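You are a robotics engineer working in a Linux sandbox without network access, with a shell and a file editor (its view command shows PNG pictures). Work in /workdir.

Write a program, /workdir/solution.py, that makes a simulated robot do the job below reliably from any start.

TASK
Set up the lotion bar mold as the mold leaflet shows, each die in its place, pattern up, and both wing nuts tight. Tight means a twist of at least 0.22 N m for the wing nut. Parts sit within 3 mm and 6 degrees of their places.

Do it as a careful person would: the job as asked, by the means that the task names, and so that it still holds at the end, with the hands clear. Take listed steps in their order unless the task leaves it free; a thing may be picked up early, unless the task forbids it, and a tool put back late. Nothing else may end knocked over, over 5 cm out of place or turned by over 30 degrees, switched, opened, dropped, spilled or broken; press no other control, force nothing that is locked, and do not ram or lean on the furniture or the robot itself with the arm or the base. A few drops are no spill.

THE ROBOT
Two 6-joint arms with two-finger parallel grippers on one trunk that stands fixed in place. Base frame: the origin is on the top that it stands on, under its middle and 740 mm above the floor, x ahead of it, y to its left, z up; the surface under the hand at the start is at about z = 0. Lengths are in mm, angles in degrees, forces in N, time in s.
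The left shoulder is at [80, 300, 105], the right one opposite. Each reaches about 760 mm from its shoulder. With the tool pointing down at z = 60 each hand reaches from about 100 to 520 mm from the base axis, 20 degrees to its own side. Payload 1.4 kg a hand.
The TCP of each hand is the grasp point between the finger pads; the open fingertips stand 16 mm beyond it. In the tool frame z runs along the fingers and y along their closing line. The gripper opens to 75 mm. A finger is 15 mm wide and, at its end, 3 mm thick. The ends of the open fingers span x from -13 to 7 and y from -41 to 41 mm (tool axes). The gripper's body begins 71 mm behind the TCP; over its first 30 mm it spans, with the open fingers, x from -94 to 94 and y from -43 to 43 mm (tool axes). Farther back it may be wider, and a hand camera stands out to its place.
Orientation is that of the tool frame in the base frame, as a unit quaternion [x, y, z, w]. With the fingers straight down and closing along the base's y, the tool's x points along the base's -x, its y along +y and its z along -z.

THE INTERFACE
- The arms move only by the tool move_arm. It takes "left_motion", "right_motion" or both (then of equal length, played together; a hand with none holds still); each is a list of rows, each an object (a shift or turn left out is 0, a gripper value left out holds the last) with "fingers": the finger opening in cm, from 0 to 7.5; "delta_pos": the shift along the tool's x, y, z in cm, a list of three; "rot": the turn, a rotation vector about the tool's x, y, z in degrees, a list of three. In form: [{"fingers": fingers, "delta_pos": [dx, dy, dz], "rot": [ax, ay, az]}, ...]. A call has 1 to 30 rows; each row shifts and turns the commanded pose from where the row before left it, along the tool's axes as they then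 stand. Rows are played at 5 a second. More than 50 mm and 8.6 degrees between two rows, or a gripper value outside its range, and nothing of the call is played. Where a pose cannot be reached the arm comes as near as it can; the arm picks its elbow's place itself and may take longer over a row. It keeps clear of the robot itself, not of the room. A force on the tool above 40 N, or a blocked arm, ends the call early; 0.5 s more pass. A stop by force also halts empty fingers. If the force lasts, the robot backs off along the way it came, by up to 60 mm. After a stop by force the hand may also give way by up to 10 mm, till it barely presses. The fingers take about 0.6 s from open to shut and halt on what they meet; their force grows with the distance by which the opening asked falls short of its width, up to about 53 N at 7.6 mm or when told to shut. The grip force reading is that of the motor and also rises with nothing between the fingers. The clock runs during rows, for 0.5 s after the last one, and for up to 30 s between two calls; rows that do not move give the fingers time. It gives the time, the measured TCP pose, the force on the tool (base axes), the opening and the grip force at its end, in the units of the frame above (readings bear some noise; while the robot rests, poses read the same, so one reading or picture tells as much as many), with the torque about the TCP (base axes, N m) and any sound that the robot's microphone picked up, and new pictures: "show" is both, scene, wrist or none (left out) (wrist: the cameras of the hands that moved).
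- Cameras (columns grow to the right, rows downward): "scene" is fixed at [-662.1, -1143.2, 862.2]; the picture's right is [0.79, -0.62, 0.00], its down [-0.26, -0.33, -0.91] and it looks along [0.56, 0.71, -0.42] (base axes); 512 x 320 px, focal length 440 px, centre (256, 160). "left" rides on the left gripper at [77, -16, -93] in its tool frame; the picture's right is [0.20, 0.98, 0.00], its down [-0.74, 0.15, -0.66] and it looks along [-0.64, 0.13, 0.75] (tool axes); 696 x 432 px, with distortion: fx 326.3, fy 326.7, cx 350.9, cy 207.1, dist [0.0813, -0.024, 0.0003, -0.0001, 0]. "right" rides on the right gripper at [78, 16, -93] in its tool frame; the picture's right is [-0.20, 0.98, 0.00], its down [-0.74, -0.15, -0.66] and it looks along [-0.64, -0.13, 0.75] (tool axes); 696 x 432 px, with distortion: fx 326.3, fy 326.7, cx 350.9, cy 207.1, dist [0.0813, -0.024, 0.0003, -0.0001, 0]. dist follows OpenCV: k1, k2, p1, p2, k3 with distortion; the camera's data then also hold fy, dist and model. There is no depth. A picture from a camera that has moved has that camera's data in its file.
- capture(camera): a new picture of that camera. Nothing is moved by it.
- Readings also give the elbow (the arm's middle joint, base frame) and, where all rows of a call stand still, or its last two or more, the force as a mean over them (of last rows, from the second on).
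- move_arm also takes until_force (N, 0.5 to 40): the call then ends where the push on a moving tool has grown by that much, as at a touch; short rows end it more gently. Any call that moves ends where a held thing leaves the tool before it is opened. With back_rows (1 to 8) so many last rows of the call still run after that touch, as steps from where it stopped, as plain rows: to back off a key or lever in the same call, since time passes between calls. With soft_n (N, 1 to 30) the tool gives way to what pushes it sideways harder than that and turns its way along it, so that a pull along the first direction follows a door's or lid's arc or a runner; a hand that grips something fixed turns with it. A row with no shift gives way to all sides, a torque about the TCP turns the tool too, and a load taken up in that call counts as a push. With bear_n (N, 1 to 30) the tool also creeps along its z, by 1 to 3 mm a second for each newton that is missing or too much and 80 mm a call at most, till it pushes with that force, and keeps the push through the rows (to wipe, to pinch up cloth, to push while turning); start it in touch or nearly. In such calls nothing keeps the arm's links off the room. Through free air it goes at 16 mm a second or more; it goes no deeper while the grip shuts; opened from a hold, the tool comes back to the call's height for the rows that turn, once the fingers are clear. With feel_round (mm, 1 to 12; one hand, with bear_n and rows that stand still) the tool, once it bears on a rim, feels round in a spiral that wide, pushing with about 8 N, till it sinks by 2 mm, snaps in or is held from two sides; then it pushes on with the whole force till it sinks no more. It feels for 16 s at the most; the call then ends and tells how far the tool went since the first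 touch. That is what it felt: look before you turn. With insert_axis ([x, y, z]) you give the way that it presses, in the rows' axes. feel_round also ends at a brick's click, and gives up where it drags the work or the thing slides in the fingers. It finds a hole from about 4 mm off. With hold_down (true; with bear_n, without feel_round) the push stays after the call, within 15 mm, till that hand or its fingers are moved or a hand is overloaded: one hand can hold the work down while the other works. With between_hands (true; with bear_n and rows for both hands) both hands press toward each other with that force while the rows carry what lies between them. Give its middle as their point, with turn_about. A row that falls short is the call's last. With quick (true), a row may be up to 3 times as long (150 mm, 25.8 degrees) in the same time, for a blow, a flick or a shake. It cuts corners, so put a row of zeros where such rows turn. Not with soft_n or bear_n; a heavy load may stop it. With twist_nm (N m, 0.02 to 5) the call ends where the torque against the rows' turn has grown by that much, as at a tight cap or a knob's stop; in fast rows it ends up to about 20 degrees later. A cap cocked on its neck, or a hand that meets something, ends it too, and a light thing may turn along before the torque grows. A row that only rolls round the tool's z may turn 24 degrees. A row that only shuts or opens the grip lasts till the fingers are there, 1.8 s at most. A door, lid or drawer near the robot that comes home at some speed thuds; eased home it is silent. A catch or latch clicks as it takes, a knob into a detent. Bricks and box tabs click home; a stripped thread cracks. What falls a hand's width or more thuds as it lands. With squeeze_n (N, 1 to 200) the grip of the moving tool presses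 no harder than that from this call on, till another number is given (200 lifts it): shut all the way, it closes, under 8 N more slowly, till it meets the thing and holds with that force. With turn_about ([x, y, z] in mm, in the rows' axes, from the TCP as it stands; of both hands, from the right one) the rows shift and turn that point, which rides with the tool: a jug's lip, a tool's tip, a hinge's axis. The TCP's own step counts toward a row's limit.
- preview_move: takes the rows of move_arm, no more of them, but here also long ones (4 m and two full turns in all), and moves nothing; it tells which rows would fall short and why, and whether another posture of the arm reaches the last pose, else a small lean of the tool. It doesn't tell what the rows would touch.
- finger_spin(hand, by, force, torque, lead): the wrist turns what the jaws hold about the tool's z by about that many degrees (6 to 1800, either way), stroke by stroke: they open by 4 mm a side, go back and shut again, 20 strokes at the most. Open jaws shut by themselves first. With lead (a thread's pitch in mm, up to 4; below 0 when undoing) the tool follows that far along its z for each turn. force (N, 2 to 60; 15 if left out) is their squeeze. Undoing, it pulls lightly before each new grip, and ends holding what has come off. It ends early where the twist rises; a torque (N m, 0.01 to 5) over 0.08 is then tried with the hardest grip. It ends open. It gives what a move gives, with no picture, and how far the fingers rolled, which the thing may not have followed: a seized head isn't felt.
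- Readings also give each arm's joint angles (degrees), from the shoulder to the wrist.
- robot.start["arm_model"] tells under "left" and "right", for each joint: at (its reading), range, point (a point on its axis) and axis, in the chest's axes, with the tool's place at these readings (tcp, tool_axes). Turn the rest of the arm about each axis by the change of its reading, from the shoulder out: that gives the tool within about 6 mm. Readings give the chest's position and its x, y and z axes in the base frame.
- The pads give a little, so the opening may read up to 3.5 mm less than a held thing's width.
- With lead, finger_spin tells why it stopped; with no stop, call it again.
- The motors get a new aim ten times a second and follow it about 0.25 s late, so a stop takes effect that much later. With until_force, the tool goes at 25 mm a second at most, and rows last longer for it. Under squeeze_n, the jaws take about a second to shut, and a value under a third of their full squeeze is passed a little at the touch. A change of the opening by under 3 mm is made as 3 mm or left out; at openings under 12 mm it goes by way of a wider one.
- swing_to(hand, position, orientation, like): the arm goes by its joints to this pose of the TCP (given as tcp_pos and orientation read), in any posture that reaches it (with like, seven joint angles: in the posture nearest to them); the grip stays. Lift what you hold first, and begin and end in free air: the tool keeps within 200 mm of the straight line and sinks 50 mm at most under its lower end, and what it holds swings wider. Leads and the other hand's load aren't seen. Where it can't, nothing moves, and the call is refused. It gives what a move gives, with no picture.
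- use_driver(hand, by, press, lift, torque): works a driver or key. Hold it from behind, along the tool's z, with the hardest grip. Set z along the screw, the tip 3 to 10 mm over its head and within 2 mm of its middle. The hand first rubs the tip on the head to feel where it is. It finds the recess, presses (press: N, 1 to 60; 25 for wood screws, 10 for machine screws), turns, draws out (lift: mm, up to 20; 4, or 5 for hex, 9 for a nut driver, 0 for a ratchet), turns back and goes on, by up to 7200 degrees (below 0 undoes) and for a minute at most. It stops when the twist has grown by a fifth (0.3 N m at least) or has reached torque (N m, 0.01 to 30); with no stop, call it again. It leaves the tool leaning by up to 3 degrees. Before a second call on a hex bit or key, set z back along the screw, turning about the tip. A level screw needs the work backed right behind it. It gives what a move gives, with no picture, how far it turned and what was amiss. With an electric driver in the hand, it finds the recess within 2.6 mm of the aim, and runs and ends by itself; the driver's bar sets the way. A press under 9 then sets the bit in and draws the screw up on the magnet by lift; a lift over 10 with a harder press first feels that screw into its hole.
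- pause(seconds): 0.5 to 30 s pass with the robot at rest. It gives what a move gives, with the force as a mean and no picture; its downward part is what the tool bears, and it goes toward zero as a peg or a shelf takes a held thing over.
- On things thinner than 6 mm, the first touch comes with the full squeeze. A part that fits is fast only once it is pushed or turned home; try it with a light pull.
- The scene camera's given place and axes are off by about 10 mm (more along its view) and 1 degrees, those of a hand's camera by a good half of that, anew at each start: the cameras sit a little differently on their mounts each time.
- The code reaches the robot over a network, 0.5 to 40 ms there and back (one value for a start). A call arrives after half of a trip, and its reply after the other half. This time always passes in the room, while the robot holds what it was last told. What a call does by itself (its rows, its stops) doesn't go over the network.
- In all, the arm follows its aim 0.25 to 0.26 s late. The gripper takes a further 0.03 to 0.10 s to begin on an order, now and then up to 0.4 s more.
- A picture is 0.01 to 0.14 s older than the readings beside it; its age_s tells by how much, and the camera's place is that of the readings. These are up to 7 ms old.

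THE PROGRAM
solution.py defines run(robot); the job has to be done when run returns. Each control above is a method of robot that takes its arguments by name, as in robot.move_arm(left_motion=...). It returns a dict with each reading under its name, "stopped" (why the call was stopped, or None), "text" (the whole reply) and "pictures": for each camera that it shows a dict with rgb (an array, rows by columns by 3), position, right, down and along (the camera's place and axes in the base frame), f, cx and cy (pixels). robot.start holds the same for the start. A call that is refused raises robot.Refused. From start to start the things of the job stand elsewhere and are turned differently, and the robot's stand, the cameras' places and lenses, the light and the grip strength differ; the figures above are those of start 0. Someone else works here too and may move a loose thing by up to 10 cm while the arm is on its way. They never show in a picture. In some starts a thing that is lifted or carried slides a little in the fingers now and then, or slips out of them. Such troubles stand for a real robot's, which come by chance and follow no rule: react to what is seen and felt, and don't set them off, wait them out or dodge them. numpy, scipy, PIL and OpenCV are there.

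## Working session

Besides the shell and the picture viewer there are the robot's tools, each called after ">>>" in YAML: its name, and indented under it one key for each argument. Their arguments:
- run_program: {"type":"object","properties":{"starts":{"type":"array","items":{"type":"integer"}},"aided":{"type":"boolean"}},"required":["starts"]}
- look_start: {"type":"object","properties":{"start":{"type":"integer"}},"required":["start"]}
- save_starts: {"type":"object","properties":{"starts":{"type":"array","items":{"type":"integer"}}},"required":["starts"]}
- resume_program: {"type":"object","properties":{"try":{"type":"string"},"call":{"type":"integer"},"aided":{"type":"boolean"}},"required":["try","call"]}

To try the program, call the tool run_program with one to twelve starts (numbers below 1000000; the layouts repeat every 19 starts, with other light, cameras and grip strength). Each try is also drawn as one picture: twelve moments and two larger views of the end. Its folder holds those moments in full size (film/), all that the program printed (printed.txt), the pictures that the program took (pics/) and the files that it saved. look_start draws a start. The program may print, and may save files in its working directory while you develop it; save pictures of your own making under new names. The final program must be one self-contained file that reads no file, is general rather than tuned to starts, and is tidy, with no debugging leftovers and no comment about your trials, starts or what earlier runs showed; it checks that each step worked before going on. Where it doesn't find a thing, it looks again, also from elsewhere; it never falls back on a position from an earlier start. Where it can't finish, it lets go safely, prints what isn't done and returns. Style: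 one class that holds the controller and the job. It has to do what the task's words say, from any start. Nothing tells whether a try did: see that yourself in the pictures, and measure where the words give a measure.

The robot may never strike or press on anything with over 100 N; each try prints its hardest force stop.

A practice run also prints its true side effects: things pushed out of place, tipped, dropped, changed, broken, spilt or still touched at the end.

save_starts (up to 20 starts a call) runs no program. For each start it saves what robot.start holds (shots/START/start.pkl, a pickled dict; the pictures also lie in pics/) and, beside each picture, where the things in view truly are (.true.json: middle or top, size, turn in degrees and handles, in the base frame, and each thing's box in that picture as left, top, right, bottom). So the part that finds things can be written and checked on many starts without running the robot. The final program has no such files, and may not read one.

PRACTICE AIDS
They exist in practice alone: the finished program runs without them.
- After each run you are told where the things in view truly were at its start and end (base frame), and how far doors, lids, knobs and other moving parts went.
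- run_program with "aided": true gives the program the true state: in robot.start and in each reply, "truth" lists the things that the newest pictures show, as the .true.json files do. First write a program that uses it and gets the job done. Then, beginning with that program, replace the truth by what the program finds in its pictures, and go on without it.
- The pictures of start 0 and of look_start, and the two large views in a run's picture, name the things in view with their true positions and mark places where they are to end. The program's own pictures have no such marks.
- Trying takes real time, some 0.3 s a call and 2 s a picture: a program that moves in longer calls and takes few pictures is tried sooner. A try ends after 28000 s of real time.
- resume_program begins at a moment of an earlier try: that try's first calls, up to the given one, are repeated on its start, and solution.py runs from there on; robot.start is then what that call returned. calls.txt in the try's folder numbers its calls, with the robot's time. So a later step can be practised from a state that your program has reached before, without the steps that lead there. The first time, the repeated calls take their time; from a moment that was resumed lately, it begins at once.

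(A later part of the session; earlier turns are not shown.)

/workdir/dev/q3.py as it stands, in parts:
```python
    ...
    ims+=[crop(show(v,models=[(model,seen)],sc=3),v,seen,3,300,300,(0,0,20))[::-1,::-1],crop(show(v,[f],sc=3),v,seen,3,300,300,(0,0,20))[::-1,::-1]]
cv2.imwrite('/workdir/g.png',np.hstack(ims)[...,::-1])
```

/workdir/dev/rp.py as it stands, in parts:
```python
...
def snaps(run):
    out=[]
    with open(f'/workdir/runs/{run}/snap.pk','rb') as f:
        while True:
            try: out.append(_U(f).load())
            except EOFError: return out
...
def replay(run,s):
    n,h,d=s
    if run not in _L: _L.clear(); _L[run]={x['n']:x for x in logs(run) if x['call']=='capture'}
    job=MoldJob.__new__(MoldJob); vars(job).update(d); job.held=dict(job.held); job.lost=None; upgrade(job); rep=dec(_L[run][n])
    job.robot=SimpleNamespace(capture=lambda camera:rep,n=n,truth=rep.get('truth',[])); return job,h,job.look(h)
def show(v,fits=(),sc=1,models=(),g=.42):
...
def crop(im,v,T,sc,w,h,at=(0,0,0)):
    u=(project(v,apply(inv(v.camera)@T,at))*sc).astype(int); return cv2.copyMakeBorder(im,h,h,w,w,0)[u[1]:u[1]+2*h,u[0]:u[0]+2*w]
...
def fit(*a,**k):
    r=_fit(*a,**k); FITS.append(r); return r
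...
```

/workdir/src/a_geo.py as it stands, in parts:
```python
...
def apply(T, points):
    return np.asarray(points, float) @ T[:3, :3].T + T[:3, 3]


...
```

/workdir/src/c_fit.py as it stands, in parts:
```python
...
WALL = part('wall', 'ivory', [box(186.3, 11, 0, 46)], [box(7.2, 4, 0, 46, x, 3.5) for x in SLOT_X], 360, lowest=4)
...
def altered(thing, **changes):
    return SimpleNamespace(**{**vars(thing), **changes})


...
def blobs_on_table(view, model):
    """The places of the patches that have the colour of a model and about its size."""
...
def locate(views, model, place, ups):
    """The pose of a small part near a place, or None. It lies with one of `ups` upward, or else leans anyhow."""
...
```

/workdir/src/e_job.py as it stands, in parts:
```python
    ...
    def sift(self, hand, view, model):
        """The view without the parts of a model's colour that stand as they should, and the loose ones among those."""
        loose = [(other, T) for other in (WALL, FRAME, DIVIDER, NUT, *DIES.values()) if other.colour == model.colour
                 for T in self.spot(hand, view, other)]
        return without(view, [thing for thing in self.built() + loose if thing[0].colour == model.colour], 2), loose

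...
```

```bash
cd /workdir/runs/043_start33; grep -v "^   plate\|^   held  \|footprint" dev.txt | cut -c1-230 | head -90
```

```text
DROPPED ('tray', 60, 0) 300 [([208.0, 418.0, 16.0], -74.0, 104, [5.0, 27.0]), ([297.0, 444.0, 28.0], -73.0, 0, [5.0, 51.0])]
CHECKPOINT 300 drop t 377.4
   spot wall 0.97 0.74 [306.66 448.22   3.75] [305.89 448.02   4.66] -73.1
   spot wall 0.98 1.0 [306.83 448.64   3.4 ] [306.66 448.6    3.63] -72.9
   spot wall 0.98 0.9 [307.65 449.06   3.7 ] [307.38 448.92   4.02] -73.0
   spot wall 0.92 0.5 [309.39 449.76   2.17] [308.66 447.84   4.46] -72.9
   locate [np.float64(0.24), np.float64(0.69), np.float64(0.65), np.float64(0.87), np.float64(0.88)]
STRAY 310 left [219.06 422.61  12.93] [-0.01 -0.97  0.24] [([208.0, 418.0, 16.0], -74.0, 104, [5.0, 27.0])]
  tumble 1 [-0.    0.24 -0.97] [-0.01  0.   -1.  ] [ 0. -1. -0.] 46
lowered -0.1 n 319 pos [216.59 420.42  23.02] lag [-1.4  -0.85  1.88 -0.15 -0.14  0.01] F [1.5 0.5 3.7] M [-0.02  0.05  0.04] gap 59.7 0.1 
grabbed n 321 pos [215.   420.58  22.43] lag [-0.79 -2.43  2.11  0.53 -0.18 -0.21] F [-0.4 -2.2  2.3] M [-0.08  0.22  0.11] gap 51.5 49.9 
   spot wall 0.97 0.86 [308.12 449.09   3.94] [307.75 448.92   4.22] -73.0
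   spot wall 0.98 1.0 [307.38 448.23   3.36] [307.24 448.19   3.59] -73.0
   spot wall 0.97 0.9 [307.81 449.16   3.43] [307.49 448.98   3.83] -73.1
   locate [np.float64(0.24), np.float64(0.69), np.float64(0.65), np.float64(0.84), np.float64(0.84)]
STRAY 332 left [218.42 426.44  11.16] [ 0.02 -0.92  0.38] [([207.0, 418.0, 16.0], -73.0, 104, [5.0, 26.0])]
  tumble 1 [ 0.    0.38 -0.92] [ 0.02  0.   -1.  ] [-0. -1.  0.] 46
HALT 340 left stopped in row 3 (left hand): the force on the tool passed its limit at 44 N (the readings are from after the stop); the commanded pose is now the measured one []
HALT 341 left stopped in row 4 (left hand): the force on the tool passed its limit at 52 N (the readings are from after the stop); the commanded pose is now the measured one []
HALT 342 left stopped in row 4 (left hand): the force on the tool passed its limit at 46 N (the readings are from after the stop); the commanded pose is now the measured one []
HALT 343 left stopped in row 4 (left hand): the force on the tool passed its limit at 45 N (the readings are from after the stop); the commanded pose is now the measured one []
HALT 344 left stopped in row 4 (left hand): the force on the tool passed its limit at 54 N (the readings are from after the stop); the commanded pose is now the measured one []
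lowered 0.6 n 344 pos [215.27 425.09  36.29] lag [ -0.37   5.95 -12.45  -0.66  -0.65  -1.06] F [-2.2 -4.9 14. ] M [-0.11  0.35  0.07] gap 59.3 0.1 stopped in row 4 (left hand): the force on the tool passed its limit at 54 N (the r
grabbed n 346 pos [212.52 425.08  34.3 ] lag [  0.43   2.77 -11.61  -0.13  -0.24  -0.64] F [ 0.7 -1.2  0.5] M [0.   0.   0.05] gap 0.0 36.7 
   spot wall 0.99 0.85 [307.88 450.21   3.39] [307.54 450.04   3.81] -73.0
   spot wall 0.96 0.93 [307.55 448.48   3.33] [307.43 448.47   3.65] -73.2
   spot wall 0.97 0.94 [307.95 449.44   3.49] [307.75 449.33   3.81] -73.0
   spot wall 0.84 0.46 [292.45 504.03   1.73] [291.85 502.62   4.3 ] -72.8
   locate [np.float64(0.14), np.float64(0.96), np.float64(0.92), np.float64(0.66), np.float64(0.69)]
STRAY 357 left [249.66 434.07  15.64] [0.01 1.   0.01] [([239.0, 430.0, 19.0], -74.0, 90, [13.0, 24.0])]
  tumble 1 [-0.    0.01 -1.  ] [-0.01  0.   -1.  ] [-0.  1.  0.] 46
lowered -0.7 n 367 pos [250.51 434.44  26.69] lag [ 0.12  0.97  2.68 -0.27  0.06  0.31] F [0.5 0.2 1.1] M [-0.05  0.04  0.02] gap 59.5 0.0 
grabbed n 369 pos [250.72 434.12  26.79] lag [-0.25  1.09  2.57 -0.27  0.05  0.47] F [-0.2  0.3  1.1] M [ 0.06 -0.02  0.  ] gap 45.5 50.0 
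   held sought
   held fresh 0.27 1.0 [-0.63  0.68 -0.88 -0.18 -3.31 -0.5 ] 45.5
   held sought
  pass 0.87 [ 0.04  3.16 -3.22 -0.77  0.72 -0.89]
taken n 380 pos [181.15  -6.79 169.41] lag [-0.66 -0.63  0.27  0.45 -0.22  0.35] F [ 0.6 -0.1  0.3] M [ 0.19 -0.04 -0.05] gap 10.4 49.9 
   held fresh 0.98 1.0 [-0.76  0.03 -0.24 -0.28 -0.34  0.24] 10.4
lowered 3.3 n 395 pos [ 173.99 -108.19   42.44] lag [-0.26  0.01 -0.68  0.22  0.14 -0.37] F [ 0.   2.8 13.5] M [-0.33  0.13 -0.02] gap 10.4 50.1 
   spot wall 0.92 0.78 [180.99 -39.9   -1.62] [179.41 -36.91   2.7 ] 87.0
   spot wall 0.95 1.0 [180.18 -40.53  -0.39] [179.92 -39.65   0.69] 86.6
at part n 411 pos [182.18   8.56  50.64] lag [ 0.26 -0.6   0.36 -0.15  0.23  0.13] F [ 0.3 -1.6  0.2] M [-0.01  0.02 -0.03] gap 35.5 0.2 
gripped n 412 pos [182.3    9.07  50.51] lag [ 0.77 -0.51  0.49 -0.17 -0.09  0.05] F [ 1.  -2.   0.6] M [0.03 0.02 0.01] gap 10.2 50.3 
   held fresh 0.97 1.0 [-0.66 -0.19  1.45 -0.54 -0.86 -0.28] 10.2
FETCHED 415
DROPPED ('table',) 421 [([189.0, 23.0, 31.0], 144.0, 6, [0.0, 61.0]), ([297.0, 444.0, 28.0], -74.0, 0, [5.0, 51.0])]
CHECKPOINT 421 drop t 569.7
   spot wall 0.76 1.0 [202.25  29.39   8.7 ] [200.97  28.67   6.23] 143.6
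   spot wall 0.69 1.0 [203.36  29.51   1.13] [202.67  29.21   0.11] 145.2
at part n 432 pos [163.57  56.54  46.41] lag [-0.3   0.09 -0.41 -0.12 -0.16 -0.19] F [ 2.4 -3.1  1.4] M [ 0.03  0.08 -0.04] gap 36.0 0.0 
gripped n 433 pos [163.37  56.65  46.79] lag [-0.07  0.08 -0.79  0.02 -0.09 -0.19] F [-0.6 -0.2 -0.2] M [0.02 0.03 0.01] gap 10.4 50.4 
   held fresh 0.97 1.0 [-0.83  0.45  0.05  0.72 -2.58  0.08] 10.4
FETCHED 436
DROPPED ('tray', 70, 12) 443 [([210.0, 421.0, 16.0], -74.0, 104, [5.0, 27.0]), ([297.0, 444.0, 28.0], -74.0, 0, [5.0, 51.0])]
CHECKPOINT 443 drop t 596.4
   spot wall 0.98 0.72 [307.19 449.8    3.51] [306.19 449.55   4.66] -73.0
   spot wall 0.98 1.0 [307.72 449.2    3.31] [307.51 449.15   3.56] -73.1
   spot wall 0.99 0.89 [307.85 450.01   3.46] [307.59 449.86   3.84] -73.1
   spot wall 0.95 0.51 [309.56 450.66   2.27] [308.87 448.83   4.47] -73.0
   locate [np.float64(0.43), np.float64(0.68), np.float64(0.68), np.float64(0.82), np.float64(0.82)]
STRAY 453 left [221.63 425.87  13.3 ] [0.   0.91 0.41] [([210.0, 421.0, 16.0], -74.0, 104, [5.0, 27.0])]
  tumble 1 [-0.    0.41 -0.91] [-0.  0. -1.] [-0.  1.  0.] 46
lowered 2.8 n 462 pos [223.07 427.68  32.25] lag [ 1.34  8.97 -4.53 -1.36  0.45  0.52] F [0.1 0.9 6. ] M [-0.12  0.14 -0.05] gap 59.6 0.1 
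grabbed n 464 pos [223.14 428.93  33.71] lag [ 2.52  9.93 -5.7  -1.61  0.51  0.6 ] F [ 1.  -0.3  1.7] M [ 0.1  -0.03 -0.01] gap 0.0 35.8 
   spot wall 0.99 0.85 [308.09 450.02   3.43] [307.81 449.89   3.79] -73.2
   spot wall 0.98 0.88 [307.76 449.29   3.04] [307.42 449.36   3.61] -73.1
   spot wall 0.96 0.92 [307.39 450.15   3.24] [307.15 450.05   3.63] -73.1
   spot wall 0.9 0.45 [309.06 450.88   1.03] [308.68 448.79   4.13] -73.0
   locate [np.float64(0.15), np.float64(0.94), np.float64(0.89), np.float64(0.59), np.float64(0.64)]
STRAY 475 left [264.5  439.15  11.9 ] [-0.01  0.98  0.21] [([254.0, 434.0, 15.0], -74.0, 77, [5.0, 26.0])]
TROUBLE 475 the wall lies where no hand can grip it
   spot wall 0.98 0.87 [308.51 449.52   3.46] [308.14 449.31   3.87] -73.2
   spot wall 0.94 0.96 [308.97 450.01   3.38] [309.14 449.79   3.74] -73.3
at part n 486 pos [322.77 404.14  50.67] lag [-0.36  0.05  0.33 -0.07 -0.12  0.17] F [2.6 1.4 0. ] M [ 0.04 -0.05 -0.01] gap 36.0 0.1 
gripped n 487 pos [322.68 403.73  51.2 ] lag [ 0.01  0.26 -0.2   0.02 -0.19  0.17] F [-1.8 -0.1  0.7] M [0.06 0.01 0.06] gap 10.3 49.8 
   held fresh 1.0 1.0 [ 1.02  0.15  0.62  0.15 -0.49 -0.2 ] 10.3
FETCHED 490
DROPPED ('tray', 40, 25) 496 [([256.0, 435.0, 15.0], -73.0, 78, [5.0, 25.0]), ([245.0, 427.0, 29.0], -76.0, 78, [18.0, 40.0])]
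CHECKPOINT 496 drop t 683.6
   locate [np.float64(0.18), np.float64(0.59), np.float64(0.62), np.float64(0.68), np.float64(0.65)]
STRAY 507 left [255.48 437.11  30.25] [-0.1  -0.99  0.03] [([256.0, 435.0, 15.0], -73.0, 78, [5.0, 25.0]), ([245.0, 427.0, 29.0], -76.0, 78, [18.0, 40.0])]
  tumble 1 [ 0.    0.03 -1.  ] [-0.1 -0.  -1. ] [ 0. -1.  0.] 46
lowered -0.4 n 516 pos [255.54 437.95  40.45] lag [-0.8   0.02  2.39  0.11 -0.32  0.13] F [0.7 1.1 0.9] M [-0.04  0.02  0.  ] gap 60.0 0.2 
grabbed n 518 pos [255.09 438.47  40.43] lag [-1.42  0.33  2.42  0.17 -0.24  0.13] F [2.1 1.1 0.9] M [-0.03  0.07  0.03] gap 46.1 50.3 
   held sought
   held fresh 0.41 1.0 [-6.31  0.46 -1.03 -0.12 -4.79 -0.63] 46.1
   held sought
  pass 0.72 [  4.06  -5.53 -11.57 -10.75  -2.35   3.65]
taken n 529 pos [179.35  -4.72 161.6 ] lag [-0.06  0.62  0.12 -0.47 -0.02 -0.54] F [0.8 0.8 0.6] M [-0.39 -0.14  0.2 ] gap 10.6 49.9 
```

View /workdir/runs/043_start33/film.png

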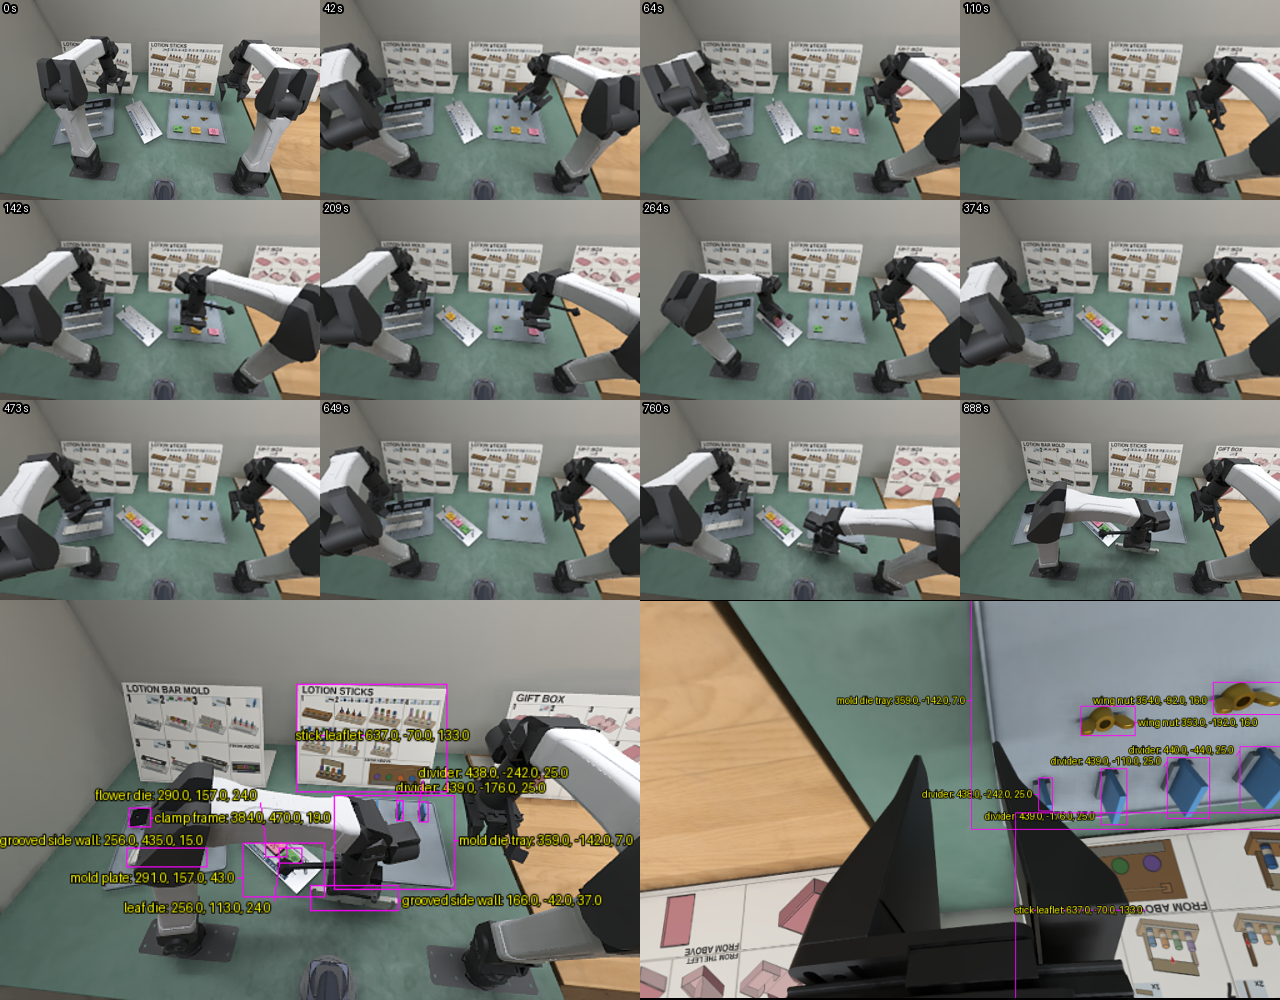

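```bash
cd /workdir/runs/043_start33; grep -v "^   plate\|^   held  \|footprint" dev.txt | cut -c1-200 | sed -n '91,140p' | grep -v "spot"; cd /workdir/dev; cat > l5.py <<'E'
from rp import *
import rp
rp.say=lambda *a:None
run='043_start33';S=snaps(run);ims=[]
for n in 332,453:
    ss=[s for s in S if s[0]<=n][-3:]; vs=[]
    for s in ss:
        job,h,v=replay(run,s); vs.append(job.sift(h,v,WALL)[0])
    T=locate(vs,WALL,blobs_on_table(vs[1],WALL)[0],[Z,Y,-Y]); print(apply(T,WALL.middle),T[2,:3])
    row=[]
    for v in vs:
        f=fit(v,altered(WALL,lowest=-1),T,[.01]*6,[3],colourless=.3)
        row.append(crop(show(v,[f],2),v,T,2,280,250,(0,0,23))[::-1,::-1])
    ims.append(np.hstack(row))
cv2.imwrite('/workdir/g.png',np.vstack(ims)[...,::-1])
E
timeout 300 python3 l5.py
```

```text
   held sought
   held fresh 0.92 1.0 [-2.06 -0.76 -0.58  0.16  0.95 -0.89] 10.4
lowered 3.5 n 546 pos [ 175.54 -111.47   36.01] lag [ 1.49 -1.21  5.34  0.04  0.17 -0.01] F [1.6 1.6 8.4] M [-0.23  0.07  0.03] gap 10.4 49.6 
at part n 561 pos [184.99   1.48  51.19] lag [-0.3   0.47 -0.19 -0.02 -0.08  0.19] F [-0.1 -1.5  0.3] M [-0.02 -0.02 -0.04] gap 36.0 0.1 
gripped n 562 pos [184.98   1.48  51.06] lag [-0.3   0.46 -0.06 -0.01  0.08  0.19] F [ 0.3 -0.2 -0.2] M [ 0.05 -0.02  0.04] gap 10.3 50.3 
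   held fresh 0.93 1.0 [ 0.64 -0.35  1.76 -0.66 -0.75 -0.02] 10.3
FETCHED 565
DROPPED ('plate',) 571 [([256.0, 435.0, 15.0], -73.0, 78, [5.0, 25.0]), ([215.0, 212.0, 11.0], 46.0, 95, [0.0, 23.0])]
CHECKPOINT 571 drop t 793.5
   locate [np.float64(0.46), np.float64(0.71), np.float64(0.91), np.float64(0.62), np.float64(0.87)]
STRAY 581 left [227.38 217.24   7.42] [ 0.05 -1.    0.06] [([256.0, 435.0, 15.0], -73.0, 78, [5.0, 25.0]), ([215.0, 212.0, 11.0], 46.0, 95, [0.0, 23.0])]
  tumble 1 [ 0.    0.06 -1.  ] [ 0.05 -0.   -1.  ] [-0. -1. -0.] 46
lowered 0.8 n 593 pos [226.85 217.63  18.73] lag [ 0.08  1.26  1.34 -0.14  0.1   0.18] F [0.  0.9 1. ] M [0. 0. 0.] gap 60.0 0.1 
grabbed n 595 pos [226.15 217.08  18.82] lag [ 0.97  1.39  1.26 -0.23  0.07  0.07] F [0.1 0.2 0.2] M [-0.02  0.01  0.  ] gap 45.6 50.1 
   held sought
   held fresh 0.18 1.0 [ 3.28  0.46 -0.62 -0.07 -0.73 -0.82] 45.6
   held sought
  pass 0.77 [ 1.14 -7.51 -0.34 -0.41 -0.01 -1.4 ]
taken n 606 pos [180.22  -7.28 172.55] lag [ 0.28 -0.32 -0.61 -0.02  0.15  0.01] F [ 0.7 -1.9 -0.3] M [ 0.21 -0.01 -0.05] gap 10.4 50.1 
   held fresh 0.89 0.86 [-0.07  0.56  0.5  -0.05 -0.73  0.8 ] 10.4
lowered 5.6 n 621 pos [ 174.94 -107.53   46.76] lag [-0.17 -0.98 -4.27  0.38 -0.16 -0.13] F [ 1.6  4.  20. ] M [-0.4   0.15 -0.02] gap 10.4 49.6 
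at part n 637 pos [185.06   9.54  52.06] lag [-0.66 -0.45 -1.06 -0.19 -0.07 -0.16] F [ 0.3 -0.5  0.1] M [0.04 0.03 0.01] gap 35.6 0.0 
gripped n 638 pos [184.87  10.24  51.63] lag [ 0.03 -0.68 -0.63 -0.11  0.01 -0.16] F [-0.3  1.3 -0.3] M [ 0.06  0.   -0.03] gap 10.2 49.6 
   held fresh 0.89 1.0 [-0.02 -0.27  1.69 -0.52 -1.16 -0.2 ] 10.2
FETCHED 641
[218.43 426.41  11.17] [ 0.02 -0.92  0.38]
[221.63 425.87  13.3 ] [0.   0.91 0.41]
```

View /workdir/g.png

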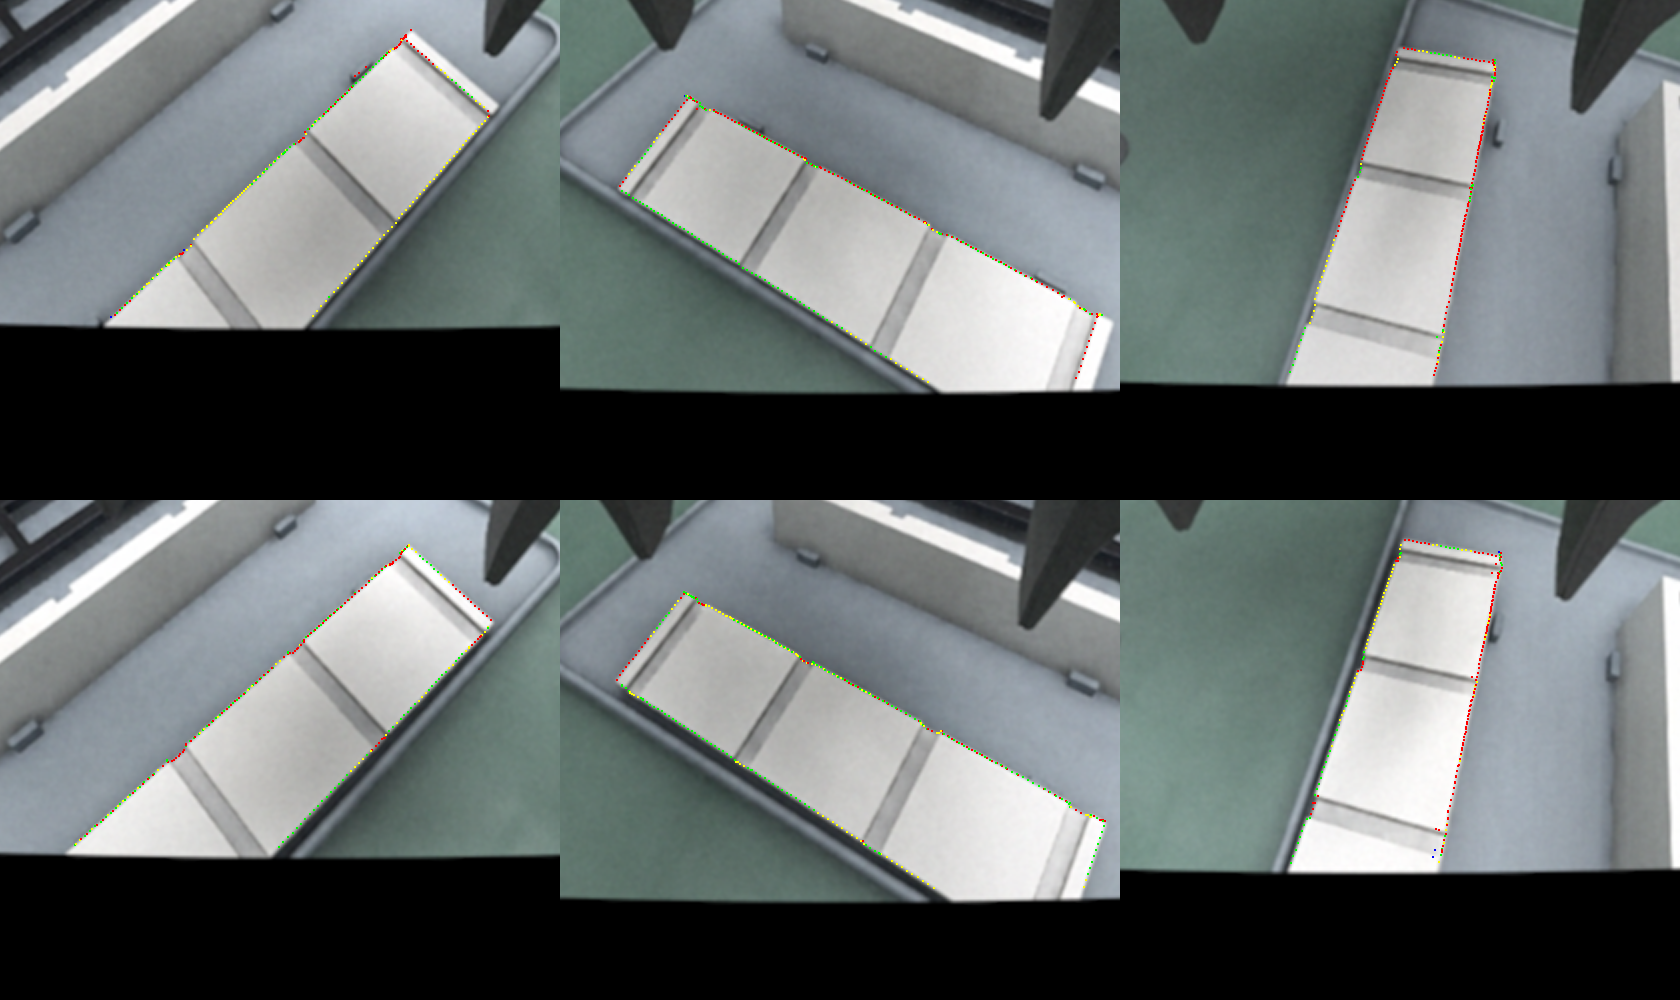

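```bash
cd /workdir && cp -r src src_bak9 && wc -l src/*.py && cat build.sh && cat src/d_ctl.py
```

```text
   168 src/a_geo.py
   138 src/b_cam.py
   373 src/c_fit.py
   354 src/d_ctl.py
   613 src/e_job.py
   115 src/f_nut.py
    65 src/g_run.py
     4 src/z_end.py
  1830 total
#!/bin/sh
cd /workdir; if [ -n "$1" ]; then cat src/[a-y]_*.py dev/hook.py "$@" > solution.py; else cat src/[a-z]_*.py > solution.py; fi; python3 -c "import solution"

# ---------------------------------------------------------------- the job

OPEN = 75.0
LOOSE = [30, 30, 20, 4, 4, 8]  # how far a part may be from its guess before the arm is calibrated
LYING = [20, 20, 3, 0.7, 0.7, 8]  # and after, when it rests on something level
# Where the hands look about from: azimuth, radius, height and pitch.
LOOKOUTS = {LEFT: [(-30, 240, 170, 7), (-65, 190, 170, 7), (-30, 150, 170, 9), (35, 150, 170, 9), (35, 250, 170, 7)],
            RIGHT: [(5, 240, 170, 7), (10, 150, 170, 9), (50, 160, 170, 9), (40, 270, 170, 7)]}
PARKING = {LEFT: (10, 230, 150, 4), RIGHT: (0, 230, 150, 4)}
TABLE, GRAIN = ((0, -300), (600, 560)), 4
POLE = 215.0  # from a stud to the point about which the plate turns when that stud is dragged
# For each kind of part: the TCP's height on it, the tool's turn, its shift toward the camera,
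# the width between the fingers and how far they open to take it.
Grip = namedtuple('Grip', 'height turn shift width opening')
GRIPS = {'die': Grip(19, 0, 0, 34, 56), 'wall': Grip(46, 0, 48, 11, 36), 'divider': Grip(43, 0, 4.5, 6, 28),
         'frame': Grip(17, 90, 0, 62.5, OPEN), 'nut': Grip(18, 0, 0, 17, 40)}
PADS = pose(z=9)  # where the fingers touch a part, in the tool frame
# How a part that has fallen can be handled: the lines across which it can be gripped, as (axis, height, width),
# and the ways it can lie, as (what points up, turns still needed, degrees by which it may be let go too early).
X, Y, Z = np.eye(3)
HANDLES = {'die': [(X, 7, 48), (Y, 7, 34), (Z, 7, 14)], 'divider': [(X, 20, 42.8), (Z, 20, 40), (Y, 20, 6)],
           'nut': [(X, 17, 41), (Y, 7, 17)], 'wall': [(Y, 37, 11), (Z, 23, 46)]}
RESTS = {'die': [(Z, 0, 33), (Y, 1, 12), (-Y, 1, 12), (X, 1, 9), (-X, 1, 9), (-Z, 2, 0)],
         'divider': [(Z, 0, 4), (-Z, 0, 4), (Y, 1, 40), (-Y, 1, 40), (X, 1, 0), (-X, 1, 0)],
         'nut': [(Z, 0, 30), (Y, 1, 0), (-Y, 1, 0), (0.79 * Y - 0.61 * Z, 2, 0), (-0.79 * Y - 0.61 * Z, 2, 0), (-Z, 3, 0)],
         'wall': [(Z, 0, 0), (Y, 1, 0), (-Y, 1, 0)]}
OFF_CENTRE = {'die': 0.4, 'divider': 0.7, 'nut': 0, 'wall': 0}  # to turn it, it is gripped so far toward its coming top
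PITCHES = 0, 14, -14, 28, -28, 35, 42
TAPS = [(0, 0)] * 2 + [(r * np.cos(2.4 * k), r * np.sin(2.4 * k)) for k, r in enumerate(np.linspace(0.6, 2, 16))]
TAP_DEPTH = 5.0
ROCKING = (2.5, 0), (-2.5, 0), (0, 1.5), (0, -1.5), (0, 0)  # frees the frame where it catches on the studs
FRAME_TOP, THREAD_TOP, THREAD_PITCH = 48.0, 55.5, 1.25  # above its thread a stud is plain
HUB_GRIP, CLEAR_OF_WINGS, WING_PLAY = pose(z=19.5) @ DOWN, 52.0, 20
# Twists as the wrist reads them, friction included. Beyond the full one the plate would turn on the table.
FIRM_TWIST, FULL_TWIST = 0.5, 0.8
WORKSPACE = (30, -420), (490, 680)
HANDOVER = (190, 10, 0)  # about here both hands reach the table with ease
GIVING = pose(250, 10, 170) @ tilt(x=-45) @ DOWN  # the left tool when it holds a wall out to the right hand
POST_RADIUS = 50.0  # the robot's own post stands at the origin


class MoldJob:
    """Drives the arms and builds the mold. RuntimeError stands for a step that cannot be done."""

    def __init__(self, robot):
        self.robot = robot
        self.reply = robot.start
        hands = LEFT, RIGHT
        self.aim = {hand: read_tool(self.reply, hand) for hand in hands}  # as the motors count it
        self.nominal = {hand: inv(self.aim[hand]) @ read_camera(self.reply['pictures'][hand]) for hand in hands}
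        self.errors = {hand: np.zeros(len(ERROR_SPREAD)) for hand in hands}
        self.sightings = {hand: [] for hand in hands}
        self.surveys = {hand: [] for hand in hands}
        self.held = {hand: None for hand in hands}  # (model, its pose in the tool frame)
        self.mount, self.cast = {}, {}
        self.lookouts = {hand: list(LOOKOUTS[hand]) for hand in hands}
        self.plate = self.room = None
        self.lost = None  # near here a part may lie astray
        self.placed = []  # (model, its pose in the plate's frame)

    # ------------------------------------------------------------ moving

    def tool(self, hand):
        return true_pose(hand, read_tool(self.reply, hand), self.errors[hand])

    def aimed(self, hand):
        return true_pose(hand, self.aim[hand], self.errors[hand])

    def gap(self, hand):
        return self.reply[hand + '_finger_gap']

    def joints_for(self, hand, T):
        return inverse_kinematics(hand, motor_pose(hand, T, self.errors[hand]))

    def reaches(self, hand, T, margin=2):
        return joint_margin(self.joints_for(hand, T)) > margin

    def off_foot(self, hand, T):
        """Whether the hand's camera keeps clear of the foot of its own arm."""
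        return bearing(hand, T @ self.mount[hand])[1] > 120

    def leaned(self, hand, T):
        """The pose, with the fingers tipped outward as far as it takes to reach it."""
        pivot = pose(*T[:3, 3], bearing(hand, T)[0])
        for pitch in range(0, 45, 2):
            tipped = pivot @ tilt(y=-pitch) @ inv(pivot) @ T
            if joint_margin(self.joints_for(hand, tipped) * [1, 1, 1, 1, 1, 0]) > 2:
                return tipped
        raise RuntimeError(f'the {hand} hand cannot reach {T[:3, 3].round()}')

    def play(self, hand, motor_poses, fingers=None, **options):
        """Runs through the poses, one a row. Tells whether all of them were played."""
        for first in range(0, len(motor_poses), 30):
            path = [self.aim[hand]] + motor_poses[first:first + 30]
            steps = [log_pose(inv(a) @ b).round(5) for a, b in zip(path, path[1:])]
            grip = {} if fingers is None else {'fingers': float(np.clip(fingers, 0, OPEN)) / 10}
            rows = [{'delta_pos': (step[:3] / 10).tolist(), 'rot': step[3:].tolist(), **grip} for step in steps]
            self.reply = self.robot.move_arm(**{hand + '_motion': rows}, **options)
            halted = self.reply['stopped'] or any(key.startswith(hand + ' hand') for key in self.reply)
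            self.aim[hand] = read_tool(self.reply, hand) if halted else path[-1]
            if halted: say('HALT', self.robot.n, hand, self.reply['stopped'], [(k, v) for k, v in self.reply.items() if k.startswith(hand + ' hand')])
            model = self.held[hand] and self.held[hand][0]
            if model and (self.gap(hand) < 2 or 'left the tool' in str(self.reply['stopped'])):
                self.held[hand], self.lost = None, self.tool(hand)
                raise RuntimeError(f'the {model.name} has slipped out of the {hand} hand')
            if halted:
                return False
        return True

    def straight(self, hand, *targets, step=20.0, **options):
        """Goes in straight lines through the targets, by `step` mm a row."""
        path = [self.aim[hand]]
        for target in targets:
            start, end = path[-1], motor_pose(hand, target, self.errors[hand])
            change = log_pose(inv(start) @ end)
            count = int(max(norm(change[:3]) / step, norm(change[3:]) / min(step, 7))) + 1
            path += [start @ exp_pose(change * k / count) for k in range(1, count + 1)]
        return self.play(hand, path[1:], **options)

    def swing(self, hand, target, **options):
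        """Goes to the target by the joints, which keeps the wrist's roll within its range."""
        start, end = inverse_kinematics(hand, self.aim[hand]), self.joints_for(hand, target)
        change = abs(end - start)
        count = int(max((change[0] + change[5] + change[4] + abs((end - start)[1:4].sum())) / 7.5,
                        (change[0] + change[1] + change[2]) / 5)) + 1
        return self.play(hand, [forward_kinematics(hand, start + (end - start) * k / count)
                                for k in range(1, count + 1)], **options)

    def travel(self, hand, target, fingers=None):
        """Goes up, across and down to the target, above the studs and whatever else stands about."""
        hanging = 17.0
        if self.held[hand]:
            model, grip = self.held[hand]
            hanging = max(hanging, apply(grip, model.corners)[:, 2].max())
        height = hanging + PLATE_TOP + STUD_HEIGHT + 15

        def above(T):
            return self.leaned(hand, pose(z=max(0, height - T[2, 3])) @ T)

        for _ in range(3):
            here = self.aimed(hand)
            if here[2, 3] < height - 3 and not self.straight(hand, above(here), step=25):
                azimuth, radius = bearing(hand, here)
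                if radius < 260:  # the camera may be under the shoulder
                    self.straight(hand, pose(*apply(pose(yaw=azimuth), [15, 0, 10])) @ self.aimed(hand))
            elif not self.swing(hand, above(target), fingers=fingers):
                height = max(height, self.aimed(hand)[2, 3]) + 30
            elif target[2, 3] >= height or self.straight(hand, target, step=25):
                return
            else:
                break
        raise RuntimeError(f'the {hand} hand is blocked on its way')

    def settle(self, hand, target, within=0.4):
        """Aims off by what the joints lag, till the readings agree with a nearby target."""
        for _ in range(4):
            miss = log_pose(inv(self.tool(hand)) @ target)
            if norm(miss[:3]) < within and norm(miss[3:]) < within:
                break
            self.straight(hand, self.aimed(hand) @ exp_pose(miss), step=10)

    def relax(self, hand):
        """Aims at where the tool is, so that it presses on nothing."""
        self.straight(hand, self.tool(hand), step=10)

    def lag(self, hand):
        """How far the tool is above its aim: it sags in free air, and is held up by what it presses on."""
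        return self.tool(hand)[2, 3] - self.aimed(hand)[2, 3]

    def ease_off(self, hand, free):
        """Stops pressing down; `free` is the lag in free air."""
        self.straight(hand, pose(z=max(self.lag(hand) - free - 0.5, 0)) @ self.aimed(hand))

    def lower(self, hand, target, beyond):
        """Comes down till the tool is borne by something or is so far beyond the target. Gives its height over that."""
        hover = pose(z=14) @ target
        if self.straight(hand, hover, step=10) and self.tool(hand)[2, 3] < hover[2, 3] + 4:
            self.settle(hand, hover, 0.7)
            free, start = self.lag(hand), self.aimed(hand)
            for depth in np.linspace(8, 14 + beyond, 5):
                self.straight(hand, pose(z=-depth) @ start, step=3)
                if self.lag(hand) > free + 2.5:
                    break
            state(self, hand, target, f'lowered {self.lag(hand) - free:.1f}')
            self.ease_off(hand, free)
        return self.tool(hand)[2, 3] - target[2, 3]

    def park(self, hand):
        target = self.leaned(hand, polar_pose(hand, *PARKING[hand]))
        if apart(self.aimed(hand), target) > 5:
            self.travel(hand, target)

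    def set_fingers(self, hand, opening, **options):
        self.play(hand, [self.aim[hand]] * 2, opening, **options)

    # ------------------------------------------------------------ looking

    def look(self, hand):
        picture = self.robot.capture(camera=hand)['pictures'][hand]
        view = develop(picture)
        view.read = read_camera(picture) @ inv(self.nominal[hand])
        mask_gripper(view, self.mount[hand], self.gap(hand))
        if hand in self.cast:
            self.ready(hand, view)
        return view

    def ready(self, hand, view):
        """Gives a view its camera's pose and its colours, by the calibration as it stands."""
        view.camera = self.camera(hand, view.read, self.errors[hand])
        if not hasattr(view, 'colours'):
            view.colours = (log_colours(view) - self.cast[hand]).astype(np.float32)
        return view

    def camera(self, hand, read, errors):
        return true_pose(hand, read, errors) @ exp_pose(errors[13:]) @ self.mount[hand]

    def find_mount(self, hand):
        for lookout in LOOKOUTS[hand]:
            self.travel(hand, self.leaned(hand, polar_pose(hand, *lookout)), OPEN)
            view = develop(self.robot.capture(camera=hand)['pictures'][hand])
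            self.mount[hand], quality = fit_mount(view, self.nominal[hand], self.gap(hand))
            if quality > 0.7:
                return
        raise RuntimeError(f'the {hand} camera does not show the fingers')

    def survey(self, hand, turn=0):
        """Looks over this hand's side of the table, from lookouts that are turned by `turn`."""
        views = []
        for azimuth, *rest in LOOKOUTS[hand]:
            self.travel(hand, self.leaned(hand, polar_pose(hand, azimuth + turn, *rest)), OPEN)
            views.append(self.look(hand))
        self.cast.setdefault(hand, table_colour(views))
        self.surveys[hand] = [self.ready(hand, view) for view in views]

    def candidates(self, view, model, z, region=WORKSPACE, spread=LYING):
        """Good fits of a model that rests at about height z in the view."""
        fits = [settle_fit(view, model, guess, spread)
                for score, guess in detect(view, model, z, *region, most=7) if score > 0.25]
        return [found for found in fits if found.quality > 0.68 and found.seen > 0.45]

    def calibrate(self, hand):
        """Finds the arm's errors from all sightings of things that lay still at a known height."""
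        sightings, count = self.sightings[hand], len(ERROR_SPREAD)
        keys = list(dict.fromkeys(sighting.key for sighting in sightings))
        first = [next(sighting.pose for sighting in sightings if sighting.key == key) for key in keys]
        floor = np.diag([0.4, 0.4, 0.4, 0.12, 0.12, 0.12]) ** 2
        weights = [np.linalg.cholesky(inv(inv(sighting.information + 1e-4 * np.eye(6)) + floor)).T for sighting in sightings]

        def misses(x):
            places = {key: T @ pose(dx, dy, 0, turn) for key, T, (dx, dy, turn) in zip(keys, first, x[count:].reshape(-1, 3))}
            off = np.array([weight @ log_pose(inv(self.camera(hand, sighting.read, x[:count]) @ sighting.seen) @ places[sighting.key])
                            for weight, sighting in zip(weights, sightings)])
            return np.r_[(off / (1 + (off ** 2).sum(1, keepdims=True) / 25) ** 0.25).ravel(), x[:count] / ERROR_SPREAD]

        start = np.r_[self.errors[hand], np.zeros(3 * len(keys))]
        self.errors[hand] = least_squares(misses, start, max_nfev=20).x[:count]
        for view in self.surveys[hand]:
            self.ready(hand, view)

    def study(self, hand, models, z, stations):
        """Looks at things that lie together from several sides, and calibrates the arm on them."""
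        for attempt in range(3):
            if attempt:
                self.survey(hand, 15 * (-1) ** attempt)
            found = [(fitted.quality * fitted.seen, fitted.pose) for view in self.surveys[hand]
                     for model in models for fitted in self.candidates(view, model, z, spread=LOOSE)]
            if not found:
                continue
            places = np.array([T[:2, 3] for _, T in found])
            azimuth, radius = bearing(hand, pose(*np.median(places, axis=0)))
            batch, good = len(self.sightings[hand]), 0
            for turn, shift, *rest in stations:
                self.travel(hand, self.leaned(hand, polar_pose(hand, azimuth + turn, max(radius + shift, 150), *rest)))
                view = self.look(hand)
                self.surveys[hand].append(view)
                before = len(self.sightings[hand])
                for model in models:
                    for fitted in self.candidates(view, model, z, spread=LOOSE)[:1]:
                        self.note(hand, (batch, model.name), view, model, fitted, z)
                if len(self.sightings[hand]) > before:
                    good += 1
                    self.calibrate(hand)
            if good >= len(stations) - 2 and good >= 2:
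                return
        raise RuntimeError(f'the {hand} hand does not find the {models[0].name}')

    def note(self, hand, name, view, model, fitted, z):
        """Keeps a sighting; a thing that has been moved since counts as another thing."""
        key, T, information = (name, len(self.sightings[hand])), fitted.pose, fitted.information
        for earlier in self.sightings[hand]:
            turn = wrap(yaw_of(T) - yaw_of(earlier.pose))
            if earlier.key[0] == name and apart(T, earlier.pose) < 25 and abs(wrap(turn, model.period)) < 8:
                key = earlier.key
                if abs(turn) > 90:
                    flip = np.diag([-1, -1, 1, -1, -1, 1])
                    T, information = T @ pose(yaw=180), flip @ information @ flip
                break
        self.sightings[hand].append(SimpleNamespace(key=key, read=view.read, seen=inv(view.camera) @ T,
                                                    information=information, pose=level(T, z)))

    def get_bearings(self):
        for hand in RIGHT, LEFT:
            self.find_mount(hand)
            self.survey(hand)
        self.study(RIGHT, list(DIES.values()), TRAY_TOP,
                   [(0, -20, 120, 0, 0), (15, 20, 80, 0, 70), (-15, 20, 80, 0, -70), (0, 10, 70, 0, 0), (0, -60, 120, 20, 0)])
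        self.park(RIGHT)
        with suppress(RuntimeError):  # the plate alone will do
            self.study(LEFT, [FRAME], RAIL_TOP, [(0, -60, 130, 6, 0), (0, -20, 90, 0, 30), (0, -10, 90, 0, -30)])
        self.study(LEFT, [PLATE], PLATE_TOP,
                   [(0, 0, 135, 0, 0), (0, -20, 125, 0, 80), (0, -20, 125, 0, -80), (0, -70, 170, 18, 0), (-15, 20, 120, 0, 30), (15, -40, 120, 0, -30)])
        last = self.sightings[LEFT][-1]
        self.plate = level(self.camera(LEFT, last.read, self.errors[LEFT]) @ last.seen, PLATE_TOP)
        self.match_arms()
        self.map_table()

    def match_arms(self):
        """Shifts the right arm's foot so that the arms agree on where things between them are."""
        self.park(LEFT)
        middle = self.plate[:2, 3]
        for turn, pitch in (0, 14), (-8, 24), (8, 8):
            self.travel(RIGHT, self.leaned(RIGHT, polar_pose(RIGHT, bearing(RIGHT, self.plate)[0] + turn, 350, 170, pitch)))
            view = self.look(RIGHT)
            fits = [settle_fit(view, PLATE, guess, LOOSE) for _, guess in detect(view, PLATE, PLATE_TOP, middle - 60, middle + 60)]
            if fits and fits[0].quality > 0.5 and fits[0].seen > 0.4:
                shift = apply(self.plate @ inv(turned_like(level(fits[0].pose), self.plate)), HANDOVER) - HANDOVER
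                say('MATCH', turn, fits[0].quality, fits[0].seen, shift)
                self.errors[RIGHT][8:10] += shift[:2]
                self.surveys[RIGHT] = [self.ready(RIGHT, view) for view in self.surveys[RIGHT]]
                break
        self.park(RIGHT)

    def read_leaflet(self):
        """The dies' colours in their order along the plate."""
        for pitch, azimuth in product((35, 25, 45), (-5, 12, -22)):
            self.travel(LEFT, polar_pose(LEFT, azimuth, 320, 175, pitch), OPEN)
            colours = read_die_order(self.look(LEFT))
            if colours:
                return colours
        raise RuntimeError('the leaflet cannot be read')

    def map_table(self):
        """Maps how far each spot is from all that is not bare table, leaving out the plate."""
        bare = seen = 0.01
        for view in self.surveys[LEFT] + self.surveys[RIGHT]:
            bare += from_above(view, membership(view, 'table') * view.clear, *TABLE, 0, GRAIN)
            seen += from_above(view, view.clear, *TABLE, 0, GRAIN)
        free = cv2.medianBlur(((bare > 0.35 * seen) & (seen > 0.5)).astype(np.uint8), 5)
        paint(free, (apply(self.plate, PLATE.corners * [1.15, 1.5, 1])[:, :2] - TABLE[0]) / GRAIN)
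        self.room = cv2.distanceTransform(np.pad(free, 1), cv2.DIST_L2, 5)[1:-1, 1:-1] * GRAIN

    def room_at(self, points):
        return sample(self.room, (np.reshape(points, (-1, 3))[:, :2] - TABLE[0]) / GRAIN)
```

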